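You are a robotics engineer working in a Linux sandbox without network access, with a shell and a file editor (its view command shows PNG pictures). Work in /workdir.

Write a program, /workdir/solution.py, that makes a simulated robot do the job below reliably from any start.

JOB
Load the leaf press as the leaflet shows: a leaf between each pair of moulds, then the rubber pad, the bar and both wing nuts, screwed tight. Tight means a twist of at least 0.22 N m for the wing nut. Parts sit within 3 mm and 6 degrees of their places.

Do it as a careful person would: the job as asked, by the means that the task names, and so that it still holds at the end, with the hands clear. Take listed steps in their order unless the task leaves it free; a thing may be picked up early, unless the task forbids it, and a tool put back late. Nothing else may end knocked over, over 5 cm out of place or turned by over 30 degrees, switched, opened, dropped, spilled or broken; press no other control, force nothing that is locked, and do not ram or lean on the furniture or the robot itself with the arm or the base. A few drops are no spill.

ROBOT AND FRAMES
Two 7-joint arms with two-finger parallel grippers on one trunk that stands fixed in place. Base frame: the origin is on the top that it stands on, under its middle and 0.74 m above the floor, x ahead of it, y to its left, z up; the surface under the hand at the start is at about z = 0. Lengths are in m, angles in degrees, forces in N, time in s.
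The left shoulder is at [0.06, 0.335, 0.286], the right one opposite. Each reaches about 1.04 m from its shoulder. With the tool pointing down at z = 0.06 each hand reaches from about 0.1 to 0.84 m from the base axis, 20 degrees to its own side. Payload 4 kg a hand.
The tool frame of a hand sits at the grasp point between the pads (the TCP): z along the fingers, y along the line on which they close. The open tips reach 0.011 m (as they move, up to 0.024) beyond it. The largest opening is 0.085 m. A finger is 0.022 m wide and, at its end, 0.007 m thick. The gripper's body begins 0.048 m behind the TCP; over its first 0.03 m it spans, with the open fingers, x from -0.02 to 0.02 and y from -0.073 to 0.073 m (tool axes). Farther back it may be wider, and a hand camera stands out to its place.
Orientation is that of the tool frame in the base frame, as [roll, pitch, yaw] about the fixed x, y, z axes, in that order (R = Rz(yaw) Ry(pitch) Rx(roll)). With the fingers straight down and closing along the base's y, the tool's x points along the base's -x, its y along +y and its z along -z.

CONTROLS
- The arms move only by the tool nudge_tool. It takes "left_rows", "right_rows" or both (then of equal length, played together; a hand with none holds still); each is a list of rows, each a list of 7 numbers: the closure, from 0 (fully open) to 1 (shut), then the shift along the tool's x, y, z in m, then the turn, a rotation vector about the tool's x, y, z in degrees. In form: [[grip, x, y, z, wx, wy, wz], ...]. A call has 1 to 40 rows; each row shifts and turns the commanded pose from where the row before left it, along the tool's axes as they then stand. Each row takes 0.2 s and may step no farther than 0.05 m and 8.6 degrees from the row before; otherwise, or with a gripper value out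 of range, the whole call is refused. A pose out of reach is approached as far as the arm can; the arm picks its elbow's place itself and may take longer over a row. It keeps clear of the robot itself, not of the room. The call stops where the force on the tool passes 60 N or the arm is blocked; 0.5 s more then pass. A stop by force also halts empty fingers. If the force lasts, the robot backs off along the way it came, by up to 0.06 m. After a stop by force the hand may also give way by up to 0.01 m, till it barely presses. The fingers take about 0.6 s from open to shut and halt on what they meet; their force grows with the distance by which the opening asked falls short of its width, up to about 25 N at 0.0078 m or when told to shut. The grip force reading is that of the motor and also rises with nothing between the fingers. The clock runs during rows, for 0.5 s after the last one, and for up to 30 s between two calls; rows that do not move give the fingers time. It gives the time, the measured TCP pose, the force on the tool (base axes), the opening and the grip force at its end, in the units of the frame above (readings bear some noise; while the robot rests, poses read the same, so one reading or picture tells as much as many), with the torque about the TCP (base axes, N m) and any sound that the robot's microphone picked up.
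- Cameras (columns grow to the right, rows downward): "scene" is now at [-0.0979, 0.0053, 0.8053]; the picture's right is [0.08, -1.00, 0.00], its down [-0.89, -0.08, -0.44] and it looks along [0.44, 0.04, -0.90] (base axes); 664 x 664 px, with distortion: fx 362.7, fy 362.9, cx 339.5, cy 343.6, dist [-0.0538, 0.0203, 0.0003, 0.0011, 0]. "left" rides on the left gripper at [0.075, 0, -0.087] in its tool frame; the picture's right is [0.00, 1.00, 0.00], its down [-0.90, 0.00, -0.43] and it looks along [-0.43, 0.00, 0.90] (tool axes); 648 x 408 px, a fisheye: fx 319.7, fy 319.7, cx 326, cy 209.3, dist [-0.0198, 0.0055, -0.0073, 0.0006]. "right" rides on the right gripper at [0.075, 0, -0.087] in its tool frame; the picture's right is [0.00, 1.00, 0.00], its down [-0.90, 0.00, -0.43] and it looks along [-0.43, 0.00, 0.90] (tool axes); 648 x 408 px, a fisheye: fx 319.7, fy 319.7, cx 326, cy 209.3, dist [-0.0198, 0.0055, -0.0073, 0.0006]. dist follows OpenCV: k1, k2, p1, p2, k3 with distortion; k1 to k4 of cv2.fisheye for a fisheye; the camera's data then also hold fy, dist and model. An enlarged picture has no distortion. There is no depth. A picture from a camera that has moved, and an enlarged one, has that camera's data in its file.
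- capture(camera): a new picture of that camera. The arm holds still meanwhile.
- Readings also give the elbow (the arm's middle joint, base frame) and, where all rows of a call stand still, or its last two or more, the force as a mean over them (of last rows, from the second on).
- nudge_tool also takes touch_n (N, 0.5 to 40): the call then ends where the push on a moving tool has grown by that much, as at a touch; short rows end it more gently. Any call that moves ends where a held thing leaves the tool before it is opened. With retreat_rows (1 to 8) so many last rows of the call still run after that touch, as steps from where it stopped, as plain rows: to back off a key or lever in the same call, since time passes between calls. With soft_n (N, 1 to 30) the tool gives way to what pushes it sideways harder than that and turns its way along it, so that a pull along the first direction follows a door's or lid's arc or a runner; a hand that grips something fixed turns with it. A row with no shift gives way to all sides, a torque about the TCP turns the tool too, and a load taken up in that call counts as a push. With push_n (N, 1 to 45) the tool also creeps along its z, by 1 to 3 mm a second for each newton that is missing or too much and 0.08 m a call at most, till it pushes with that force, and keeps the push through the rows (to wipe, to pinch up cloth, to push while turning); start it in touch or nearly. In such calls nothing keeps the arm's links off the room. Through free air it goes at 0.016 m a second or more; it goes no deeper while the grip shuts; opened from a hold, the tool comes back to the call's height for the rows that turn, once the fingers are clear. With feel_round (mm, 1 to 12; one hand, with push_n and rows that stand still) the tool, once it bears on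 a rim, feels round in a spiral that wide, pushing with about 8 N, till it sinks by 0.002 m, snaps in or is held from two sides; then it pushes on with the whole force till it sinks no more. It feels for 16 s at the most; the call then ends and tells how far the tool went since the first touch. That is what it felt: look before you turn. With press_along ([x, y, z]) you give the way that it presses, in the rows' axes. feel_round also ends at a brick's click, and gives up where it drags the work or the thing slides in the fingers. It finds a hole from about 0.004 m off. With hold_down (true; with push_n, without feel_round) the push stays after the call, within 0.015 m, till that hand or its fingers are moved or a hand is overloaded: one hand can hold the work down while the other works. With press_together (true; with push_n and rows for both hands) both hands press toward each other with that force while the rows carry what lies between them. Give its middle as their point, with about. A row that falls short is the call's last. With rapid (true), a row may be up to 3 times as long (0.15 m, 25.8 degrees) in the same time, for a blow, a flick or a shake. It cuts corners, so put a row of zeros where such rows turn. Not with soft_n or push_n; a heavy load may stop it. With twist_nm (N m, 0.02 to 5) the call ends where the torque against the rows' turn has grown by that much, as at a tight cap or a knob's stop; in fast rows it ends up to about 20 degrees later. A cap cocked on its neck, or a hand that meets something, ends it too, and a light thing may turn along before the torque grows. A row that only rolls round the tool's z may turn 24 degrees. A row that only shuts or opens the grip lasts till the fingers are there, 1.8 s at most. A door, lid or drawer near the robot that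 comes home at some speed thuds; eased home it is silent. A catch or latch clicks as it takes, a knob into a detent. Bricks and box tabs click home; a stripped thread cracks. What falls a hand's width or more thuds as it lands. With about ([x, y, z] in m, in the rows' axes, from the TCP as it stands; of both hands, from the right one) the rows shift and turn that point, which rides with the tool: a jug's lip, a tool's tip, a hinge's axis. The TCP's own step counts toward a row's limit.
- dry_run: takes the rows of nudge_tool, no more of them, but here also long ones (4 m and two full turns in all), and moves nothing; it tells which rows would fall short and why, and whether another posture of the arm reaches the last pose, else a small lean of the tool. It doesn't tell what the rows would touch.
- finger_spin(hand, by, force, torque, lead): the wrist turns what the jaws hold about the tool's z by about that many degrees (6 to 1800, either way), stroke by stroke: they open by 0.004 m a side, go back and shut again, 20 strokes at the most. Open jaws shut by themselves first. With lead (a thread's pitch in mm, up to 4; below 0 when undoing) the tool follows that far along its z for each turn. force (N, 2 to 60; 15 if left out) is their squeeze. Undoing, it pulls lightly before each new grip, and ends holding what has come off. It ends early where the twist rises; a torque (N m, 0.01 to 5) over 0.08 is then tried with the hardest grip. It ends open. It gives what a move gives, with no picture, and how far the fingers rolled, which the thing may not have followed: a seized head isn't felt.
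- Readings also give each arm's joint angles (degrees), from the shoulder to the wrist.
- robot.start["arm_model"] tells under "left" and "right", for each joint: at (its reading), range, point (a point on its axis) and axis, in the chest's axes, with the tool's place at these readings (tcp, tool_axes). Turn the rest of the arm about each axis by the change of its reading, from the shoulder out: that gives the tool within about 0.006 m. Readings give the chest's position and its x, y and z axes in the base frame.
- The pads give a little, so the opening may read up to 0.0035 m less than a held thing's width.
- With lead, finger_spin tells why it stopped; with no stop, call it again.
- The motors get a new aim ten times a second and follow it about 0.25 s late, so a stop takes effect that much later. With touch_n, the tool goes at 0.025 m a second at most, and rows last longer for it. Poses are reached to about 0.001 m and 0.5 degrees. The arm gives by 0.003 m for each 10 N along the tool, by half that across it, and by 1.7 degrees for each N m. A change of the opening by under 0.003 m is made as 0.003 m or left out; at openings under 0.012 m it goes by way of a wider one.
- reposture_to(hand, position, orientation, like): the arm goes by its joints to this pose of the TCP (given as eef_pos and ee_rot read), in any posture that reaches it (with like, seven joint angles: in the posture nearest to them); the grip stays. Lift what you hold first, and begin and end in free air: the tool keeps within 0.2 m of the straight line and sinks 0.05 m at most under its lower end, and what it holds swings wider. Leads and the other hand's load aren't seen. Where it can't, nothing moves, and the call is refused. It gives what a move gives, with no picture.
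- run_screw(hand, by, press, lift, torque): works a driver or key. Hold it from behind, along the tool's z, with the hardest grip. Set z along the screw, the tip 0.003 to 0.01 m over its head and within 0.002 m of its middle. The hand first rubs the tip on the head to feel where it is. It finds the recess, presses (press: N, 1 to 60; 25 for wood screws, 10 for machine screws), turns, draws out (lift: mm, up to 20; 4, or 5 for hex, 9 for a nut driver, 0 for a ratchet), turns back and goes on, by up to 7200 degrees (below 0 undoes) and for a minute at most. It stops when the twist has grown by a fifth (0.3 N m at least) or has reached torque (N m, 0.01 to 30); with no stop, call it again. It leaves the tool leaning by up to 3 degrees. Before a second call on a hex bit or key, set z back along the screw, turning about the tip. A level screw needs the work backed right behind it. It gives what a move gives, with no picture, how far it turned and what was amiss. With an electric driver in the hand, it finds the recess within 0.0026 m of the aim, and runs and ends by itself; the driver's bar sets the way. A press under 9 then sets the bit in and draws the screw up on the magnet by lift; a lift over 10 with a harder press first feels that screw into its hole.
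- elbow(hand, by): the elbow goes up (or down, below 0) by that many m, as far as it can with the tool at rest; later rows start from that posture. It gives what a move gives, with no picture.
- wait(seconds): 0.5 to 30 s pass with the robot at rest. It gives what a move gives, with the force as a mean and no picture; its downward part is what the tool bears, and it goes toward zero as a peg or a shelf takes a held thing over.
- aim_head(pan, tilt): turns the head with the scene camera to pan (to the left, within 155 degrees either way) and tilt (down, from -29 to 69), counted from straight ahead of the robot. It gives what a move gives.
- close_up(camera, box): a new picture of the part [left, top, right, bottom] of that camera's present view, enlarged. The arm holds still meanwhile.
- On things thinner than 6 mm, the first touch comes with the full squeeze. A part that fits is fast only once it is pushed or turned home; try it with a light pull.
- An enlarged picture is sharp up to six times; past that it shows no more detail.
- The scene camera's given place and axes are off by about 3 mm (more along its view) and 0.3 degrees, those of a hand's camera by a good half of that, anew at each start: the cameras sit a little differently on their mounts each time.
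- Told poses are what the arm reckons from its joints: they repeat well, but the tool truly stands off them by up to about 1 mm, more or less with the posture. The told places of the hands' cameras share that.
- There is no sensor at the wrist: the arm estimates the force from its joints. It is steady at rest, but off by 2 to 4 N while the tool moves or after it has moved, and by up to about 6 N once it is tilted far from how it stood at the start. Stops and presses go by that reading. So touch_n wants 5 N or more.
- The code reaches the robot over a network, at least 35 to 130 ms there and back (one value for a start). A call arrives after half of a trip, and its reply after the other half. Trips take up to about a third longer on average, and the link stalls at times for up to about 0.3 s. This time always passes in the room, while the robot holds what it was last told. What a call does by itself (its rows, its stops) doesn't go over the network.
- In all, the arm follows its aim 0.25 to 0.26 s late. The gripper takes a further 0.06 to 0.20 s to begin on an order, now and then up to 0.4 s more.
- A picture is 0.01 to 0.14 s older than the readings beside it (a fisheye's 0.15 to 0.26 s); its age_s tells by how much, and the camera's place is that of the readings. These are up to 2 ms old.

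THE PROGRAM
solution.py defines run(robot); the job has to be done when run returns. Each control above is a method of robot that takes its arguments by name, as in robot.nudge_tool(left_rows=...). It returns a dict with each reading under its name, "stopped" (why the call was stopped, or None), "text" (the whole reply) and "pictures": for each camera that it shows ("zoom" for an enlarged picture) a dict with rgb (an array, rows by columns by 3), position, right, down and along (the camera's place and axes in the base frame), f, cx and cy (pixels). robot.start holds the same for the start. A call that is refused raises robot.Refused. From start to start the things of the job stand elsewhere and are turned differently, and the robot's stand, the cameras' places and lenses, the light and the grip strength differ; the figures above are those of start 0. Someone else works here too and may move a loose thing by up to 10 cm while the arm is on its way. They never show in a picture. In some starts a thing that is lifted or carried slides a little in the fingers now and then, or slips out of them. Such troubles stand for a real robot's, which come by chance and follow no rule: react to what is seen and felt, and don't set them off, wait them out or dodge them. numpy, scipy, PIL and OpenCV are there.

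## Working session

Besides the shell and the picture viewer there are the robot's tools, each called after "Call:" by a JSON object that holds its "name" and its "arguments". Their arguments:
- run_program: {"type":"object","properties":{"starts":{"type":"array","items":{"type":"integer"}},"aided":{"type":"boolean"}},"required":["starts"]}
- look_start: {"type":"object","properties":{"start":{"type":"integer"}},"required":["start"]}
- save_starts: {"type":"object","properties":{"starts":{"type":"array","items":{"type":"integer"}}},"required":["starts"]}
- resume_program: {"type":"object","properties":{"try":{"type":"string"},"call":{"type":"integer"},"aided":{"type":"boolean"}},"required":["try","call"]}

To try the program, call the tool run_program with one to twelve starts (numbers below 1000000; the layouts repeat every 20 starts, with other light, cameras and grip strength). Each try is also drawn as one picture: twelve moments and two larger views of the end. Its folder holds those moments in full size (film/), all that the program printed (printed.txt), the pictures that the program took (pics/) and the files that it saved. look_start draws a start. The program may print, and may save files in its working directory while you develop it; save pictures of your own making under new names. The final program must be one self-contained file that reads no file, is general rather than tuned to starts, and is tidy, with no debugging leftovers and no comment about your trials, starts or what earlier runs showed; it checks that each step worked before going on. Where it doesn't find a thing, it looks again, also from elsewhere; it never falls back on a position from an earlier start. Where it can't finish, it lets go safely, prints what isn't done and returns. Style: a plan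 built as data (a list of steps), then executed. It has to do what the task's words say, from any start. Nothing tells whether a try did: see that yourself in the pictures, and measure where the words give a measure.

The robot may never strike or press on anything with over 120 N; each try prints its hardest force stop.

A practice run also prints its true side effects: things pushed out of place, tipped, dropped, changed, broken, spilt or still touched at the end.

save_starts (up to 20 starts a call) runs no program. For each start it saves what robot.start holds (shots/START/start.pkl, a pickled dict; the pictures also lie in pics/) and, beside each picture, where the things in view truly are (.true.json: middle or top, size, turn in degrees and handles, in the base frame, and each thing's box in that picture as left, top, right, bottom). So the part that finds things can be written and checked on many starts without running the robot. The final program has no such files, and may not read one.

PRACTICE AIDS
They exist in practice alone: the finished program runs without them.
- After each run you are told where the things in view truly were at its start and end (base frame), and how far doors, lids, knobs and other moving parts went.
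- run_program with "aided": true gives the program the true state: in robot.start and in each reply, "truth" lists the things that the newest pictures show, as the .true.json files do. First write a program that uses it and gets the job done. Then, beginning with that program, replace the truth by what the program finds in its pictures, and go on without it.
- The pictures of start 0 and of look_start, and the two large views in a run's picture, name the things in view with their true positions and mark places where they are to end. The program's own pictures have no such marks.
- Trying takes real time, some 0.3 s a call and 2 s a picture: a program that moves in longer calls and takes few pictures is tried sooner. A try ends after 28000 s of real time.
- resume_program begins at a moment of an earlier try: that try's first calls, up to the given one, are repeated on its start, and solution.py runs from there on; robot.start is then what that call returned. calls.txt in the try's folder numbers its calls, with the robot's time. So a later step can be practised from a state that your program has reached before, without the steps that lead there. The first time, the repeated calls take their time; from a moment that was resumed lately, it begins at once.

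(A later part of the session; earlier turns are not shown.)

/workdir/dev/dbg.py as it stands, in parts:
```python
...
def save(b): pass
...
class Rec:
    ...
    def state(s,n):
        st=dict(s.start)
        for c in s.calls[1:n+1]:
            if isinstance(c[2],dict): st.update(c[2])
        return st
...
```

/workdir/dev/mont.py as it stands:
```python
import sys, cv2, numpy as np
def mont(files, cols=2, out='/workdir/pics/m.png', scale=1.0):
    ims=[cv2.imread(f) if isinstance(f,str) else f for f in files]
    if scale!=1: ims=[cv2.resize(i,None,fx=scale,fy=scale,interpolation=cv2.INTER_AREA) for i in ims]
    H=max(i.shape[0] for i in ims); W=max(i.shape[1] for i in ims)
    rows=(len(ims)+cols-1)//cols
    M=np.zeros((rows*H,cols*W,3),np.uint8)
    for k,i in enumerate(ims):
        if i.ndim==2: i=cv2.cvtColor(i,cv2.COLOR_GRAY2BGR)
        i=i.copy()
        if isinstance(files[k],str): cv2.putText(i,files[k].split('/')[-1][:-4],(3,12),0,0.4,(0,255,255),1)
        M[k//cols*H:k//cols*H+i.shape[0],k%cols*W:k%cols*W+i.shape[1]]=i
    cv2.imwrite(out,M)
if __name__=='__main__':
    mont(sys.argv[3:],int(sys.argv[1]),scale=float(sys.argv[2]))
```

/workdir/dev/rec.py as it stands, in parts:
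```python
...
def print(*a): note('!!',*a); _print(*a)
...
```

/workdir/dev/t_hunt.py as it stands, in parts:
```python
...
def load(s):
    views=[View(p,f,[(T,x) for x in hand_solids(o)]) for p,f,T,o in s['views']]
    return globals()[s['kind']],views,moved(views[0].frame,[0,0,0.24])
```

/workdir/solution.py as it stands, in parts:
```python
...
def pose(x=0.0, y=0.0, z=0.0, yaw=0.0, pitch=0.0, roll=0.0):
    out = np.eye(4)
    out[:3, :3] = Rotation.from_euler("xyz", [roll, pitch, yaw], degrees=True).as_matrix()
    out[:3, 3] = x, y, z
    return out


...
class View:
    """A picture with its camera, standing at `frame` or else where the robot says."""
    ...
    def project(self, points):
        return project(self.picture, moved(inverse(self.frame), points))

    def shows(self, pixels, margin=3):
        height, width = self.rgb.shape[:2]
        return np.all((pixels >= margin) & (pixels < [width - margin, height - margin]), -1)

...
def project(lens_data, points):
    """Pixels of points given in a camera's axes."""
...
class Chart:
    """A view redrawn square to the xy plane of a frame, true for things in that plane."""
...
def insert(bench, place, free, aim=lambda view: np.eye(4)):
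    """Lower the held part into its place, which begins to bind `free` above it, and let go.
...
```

View /workdir/pics/leaves_067.png

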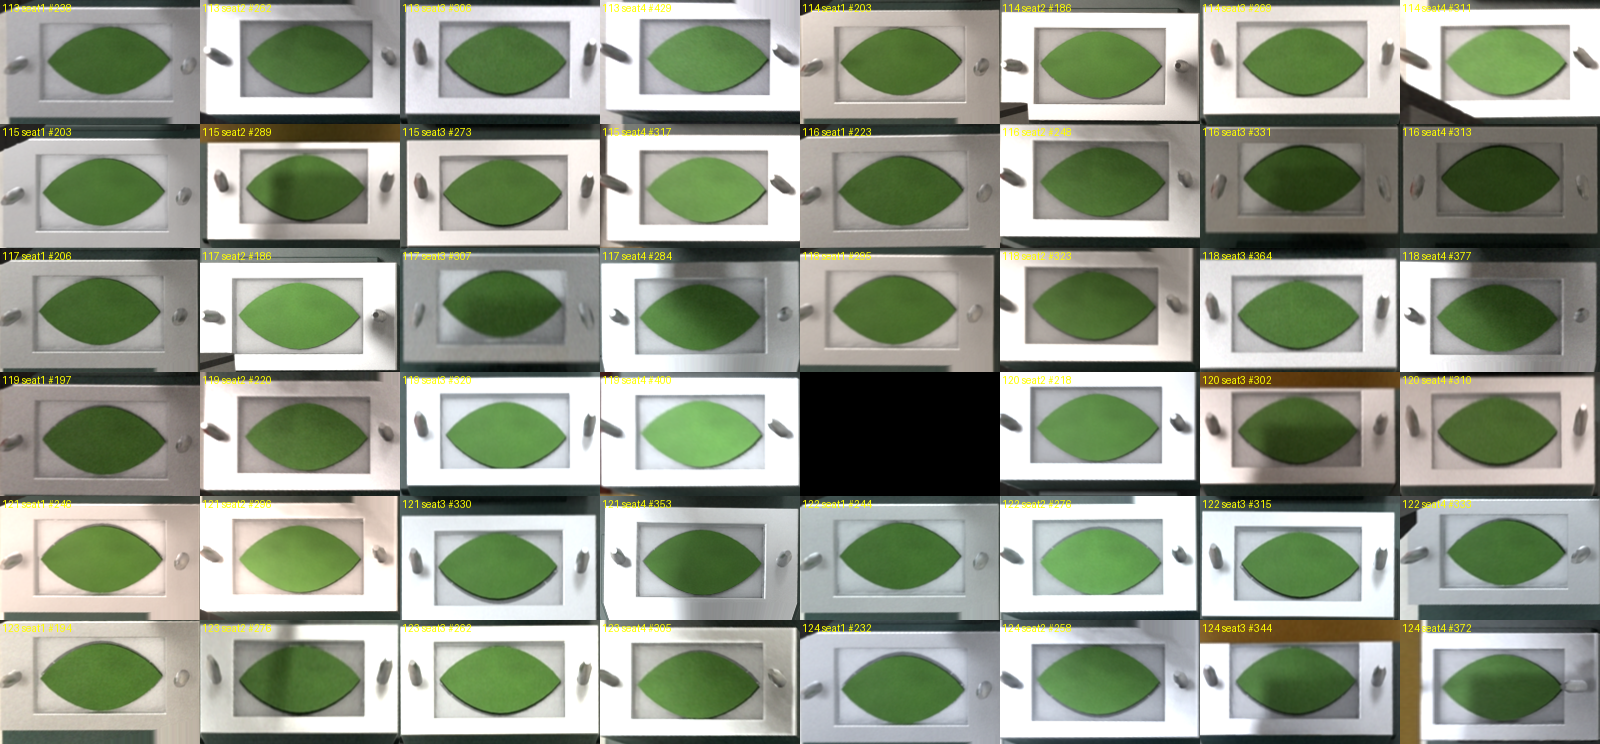

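```bash
cd /workdir && cat > /tmp/l2.py <<'P'
import sys,glob,json,re
sys.path.insert(0,'/workdir')
import numpy as np, cv2
from PIL import Image, ImageDraw
import solution as S
fr=S.pose(.338,.024+.099,0.0295); ims=[]
for f in sorted(glob.glob('runs/067_start120/pics/*_zoom.png'),key=lambda f:int(re.findall(r'(\d+)_zoom',f)[0])):
    n=int(re.findall(r'(\d+)_zoom',f)[0])
    d=json.load(open(f[:-3]+'json'))
    if not 140<n<300 or d['position'][2]>.4: continue
    d['rgb']=np.array(Image.open(f).convert('RGB')); v=S.View(d)
    if not v.shows(v.project(fr[None,:3,3])).all(): continue
    im=Image.fromarray(np.clip(S.Chart(v,fr,(0.04,0.0248),0.0003).rgb*1.4,0,255).astype(np.uint8).transpose(1,0,2)).resize((260,160))
    ImageDraw.Draw(im).text((2,2),f"#{n}",fill=(255,255,0)); ims.append(im)
m=Image.new('RGB',(260*5,160*((len(ims)+4)//5)))
for i,im in enumerate(ims): m.paste(im,(i%5*260,i//5*160))
m.save('pics/leaf120.png')
# pictures just before each re-survey
rows=[]
for s in (113,115,117,118,119,121):
    fs=sorted(glob.glob(f'runs/067_start{s}/pics/*.png'),key=lambda f:int(re.findall(r'(\d+)_\w+\.png',f)[-1]))
    for k,f in enumerate(fs):
        n=int(re.findall(r'(\d+)_\w+\.png',f)[-1])
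        if f.endswith('scene.png') and n>40:
            later=[g for g in fs[k+5:k+11] if json.load(open(g[:-3]+'json'))['position'][2]<.5][:2]
            rows.append((s,fs[k-2:k]+later))
W,H=200,170
m=Image.new('RGB',(W*8,H*((len(rows)+1)//2)))
for i,(s,r) in enumerate(rows):
    for j,f in enumerate(r):
        im=Image.open(f).convert('RGB').resize((W-2,H-2)); ImageDraw.Draw(im).text((2,2),f"{s} {f.split('/')[-1][:-4]} {'before' if j<2 else 'after'}",fill=(255,255,0))
        m.paste(im,((i%2*4+j)*W,i//2*H))
m.save('pics/troubles_067.png'); print(len(rows))
P
python3 /tmp/l2.py; rm -rf __pycache__; md5sum solution.py runs/067_start120/solution.py
```

```text
13
fecf36b8629cc995fdde0cf86ae4f402  solution.py
fecf36b8629cc995fdde0cf86ae4f402  runs/067_start120/solution.py
```

View /workdir/pics/leaf120.png

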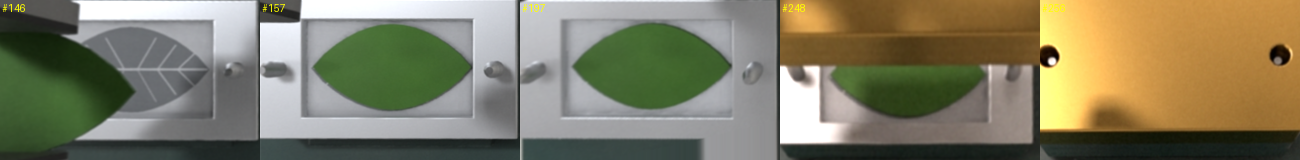

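View /workdir/pics/troubles_067.png

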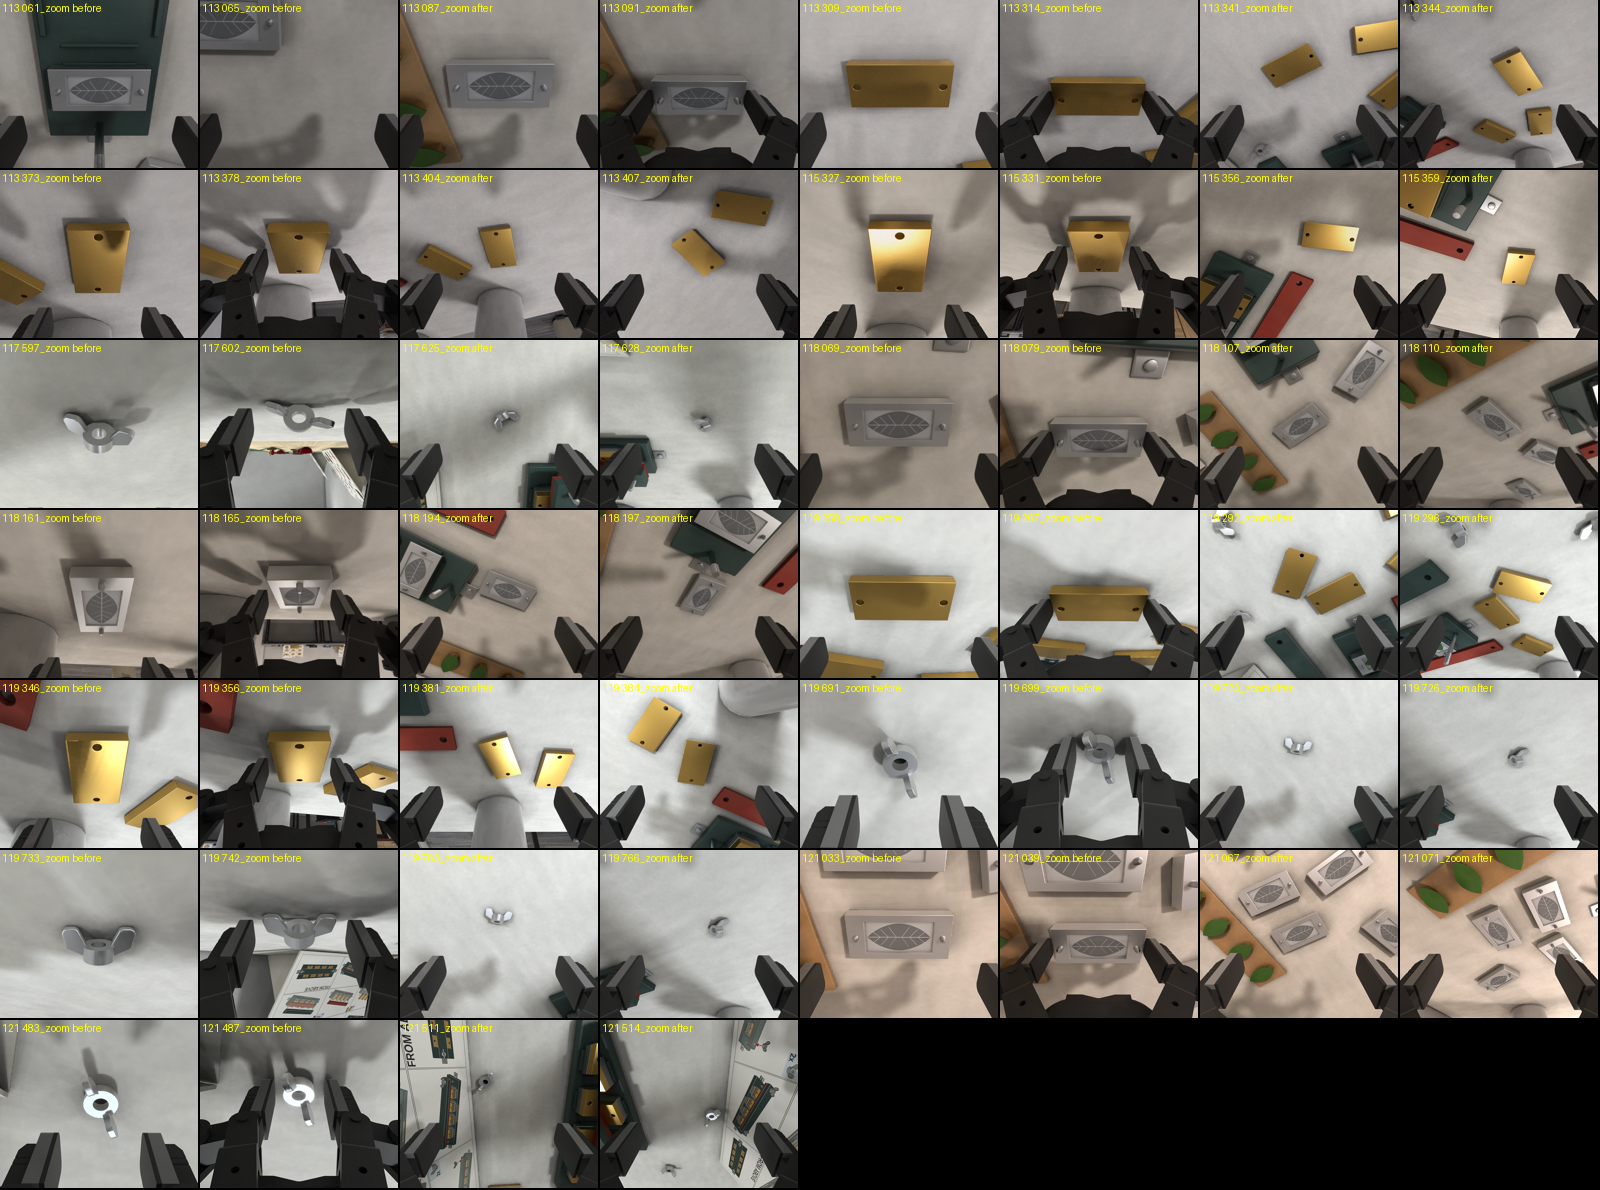

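```bash
cd /workdir && diff <(sed -n '/^class Winder/,$p' /tmp/src_064/i_steps.py) <(sed -n '/^class Winder/,$p' dev/src/i_steps.py) && echo "tightening code identical to batch 064"; cat > /tmp/tq.py <<'P'
exec(open('/workdir/dev/dbg.py').read())
import glob
for d in sorted(glob.glob('/workdir/runs/064_start*')):
    name=d.split('/')[-1]
    try: R=Rec(name)
    except Exception as e: print(name,e); continue
    out={'left':[], 'right':[]}; idle={'left':[], 'right':[]}; h='left'
    for i,(n,k,o) in enumerate(R.calls):
        if isinstance(o,str): continue
        if n=='nudge_tool': h='left' if 'left_rows' in k else 'right'
        st=R.state(i); z=st[h+'_eef_pos'][2]; y=st[h+'_eef_pos'][1]
        if not .09<z<.1 or i<len(R.calls)-330: continue
        if st[h+'_opening']>.045: idle[h].append(st[h+'_torque'][2])
        elif n=='wait' and st[h+'_grip_force']>8 and idle[h]: out[h].append(round(st[h+'_torque'][2]-float(np.median(idle[h])),2))
    print(name,out)
P
python3 /tmp/tq.py; rm -rf __pycache__; md5sum solution.py /tmp/final_067.py
```

```text
tightening code identical to batch 064
fecf36b8629cc995fdde0cf86ae4f402  solution.py
fecf36b8629cc995fdde0cf86ae4f402  /tmp/final_067.pyTraceback (most recent call last):
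  File "/tmp/tq.py", line 8, in <module>
    for i,(n,k,o) in enumerate(R.calls):
          ^^^^^^^
ValueError: too many values to unpack (expected 3)
```

```bash
cd /workdir && sed -i 's/for i,(n,k,o) in enumerate(R.calls):/for i in range(1,len(R.calls)):\n        n,k,o=R.calls[i]/' /tmp/tq.py && python3 /tmp/tq.py; grep -n -A22 "^class Rec" dev/dbg.py; rm -rf __pycache__; md5sum solution.py
```

```text
064_start101 {'left': [0.47, 0.51, 0.73, 0.58, 0.33, 0.72, 0.85], 'right': [0.76, 0.47, 0.92]}
064_start102 {'left': [0.21, 0.42, 0.51, 0.32, 0.34, 0.4, 0.29, 0.47, 0.29, 0.49, 0.51, 0.53, 0.61, 0.8], 'right': [0.54, 0.73]}
064_start103 {'left': [0.31, 0.49, 0.43, 0.49, 0.48, 0.42, 0.46, 0.68, 0.47, 0.54, 0.42, 0.74, 0.61], 'right': [0.94, 0.74]}
064_start104 {'left': [0.5, 0.43, 0.45, 0.6, 0.41, 0.58, 0.55, 0.71], 'right': [0.56, 0.72]}
064_start105 {'left': [0.25, 0.44, 0.32, 0.34, 0.42, 0.5, 0.45, 0.41, 0.4, 0.46, 0.38, 0.65, 0.71, 0.69], 'right': [0.43, 0.79, 0.73]}
064_start106 {'left': [0.41, 0.48, 0.5, 0.53, 0.61, 0.51, 0.63, 0.61, 0.46, 0.91], 'right': [0.52, 0.86, 0.39, 0.61]}
064_start107 {'left': [0.47, 0.38, 0.45, 0.48, 0.49, 0.39, 0.41, 0.59, 0.52, 0.58, 0.63, 0.63], 'right': [0.71, 0.4, 0.82]}
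064_start108 {'left': [], 'right': []}
064_start109 {'left': [0.64, 0.59, 0.47, 0.63, 0.54], 'right': [0.81, 0.68]}
064_start110 {'left': [0.35, 0.51, 0.39, 0.45, 0.43, 0.27, 0.35, 0.51, 0.67, 0.65, 0.62], 'right': [0.68, 0.66]}
064_start111 {'left': [0.4, 0.44, 0.44, 0.43, 0.54, 0.48, 0.55, 0.66, 0.51], 'right': [0.59, 0.62]}
064_start112 {'left': [0.41, 0.41, 0.41, 0.35, 0.35, 0.43, 0.56, 0.64, 0.68, 0.7], 'right': [0.57, 0.55]}
93:class Rec:
94-    def __init__(s,run):
95-        s.calls=[]; f=open(f'/workdir/runs/{run}/rec.pkl','rb')
96-        try:
97-            while True: s.calls.append(pickle.load(f))
98-        except EOFError: pass
99-        s.start=s.calls[0]; s.M={}
100-        for i,c in enumerate(s.calls[1:],1):
101-            if c[0]=='close_up' and c[1]['box']==[166,200,486,400] and c[1]['camera'] not in s.M:
102-                v=View(c[2]['pictures']['zoom'],MOUNT); p,_=fit(PADS,np.eye(4),[v],SHIFT,reach=5*MM,stiffness=0.001); p,_=fit(PADS,p,[v],SHIFT); s.M[c[1]['camera']]=inverse(p)@MOUNT
103-    def state(s,n):
104-        st=dict(s.start)
105-        for c in s.calls[1:n+1]:
106-            if isinstance(c[2],dict): st.update(c[2])
107-        return st
108-    def pics(s): return [i for i,c in enumerate(s.calls) if i and c[0] in('capture','close_up')]
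109-    def tool(s,n,h): return tool(s.state(n),h)
110-    def view(s,n):
111-        n=max(i for i in s.pics() if i<=n); name,k,o=s.calls[n]; h=k['camera']; p=o['pictures']['zoom' if name=='close_up' else h]
112-        if h=='scene': return View(p)
113-        st=s.state(n); T=tool(st,h); v=View(p,T@s.M.get(h,MOUNT),[(T,x) for x in hand_solids(st[h+'_opening'])]); v.tool=T; return v
114-class Fake:
115-    def __init__(s,start): s.start=start
fecf36b8629cc995fdde0cf86ae4f402  solution.py
```

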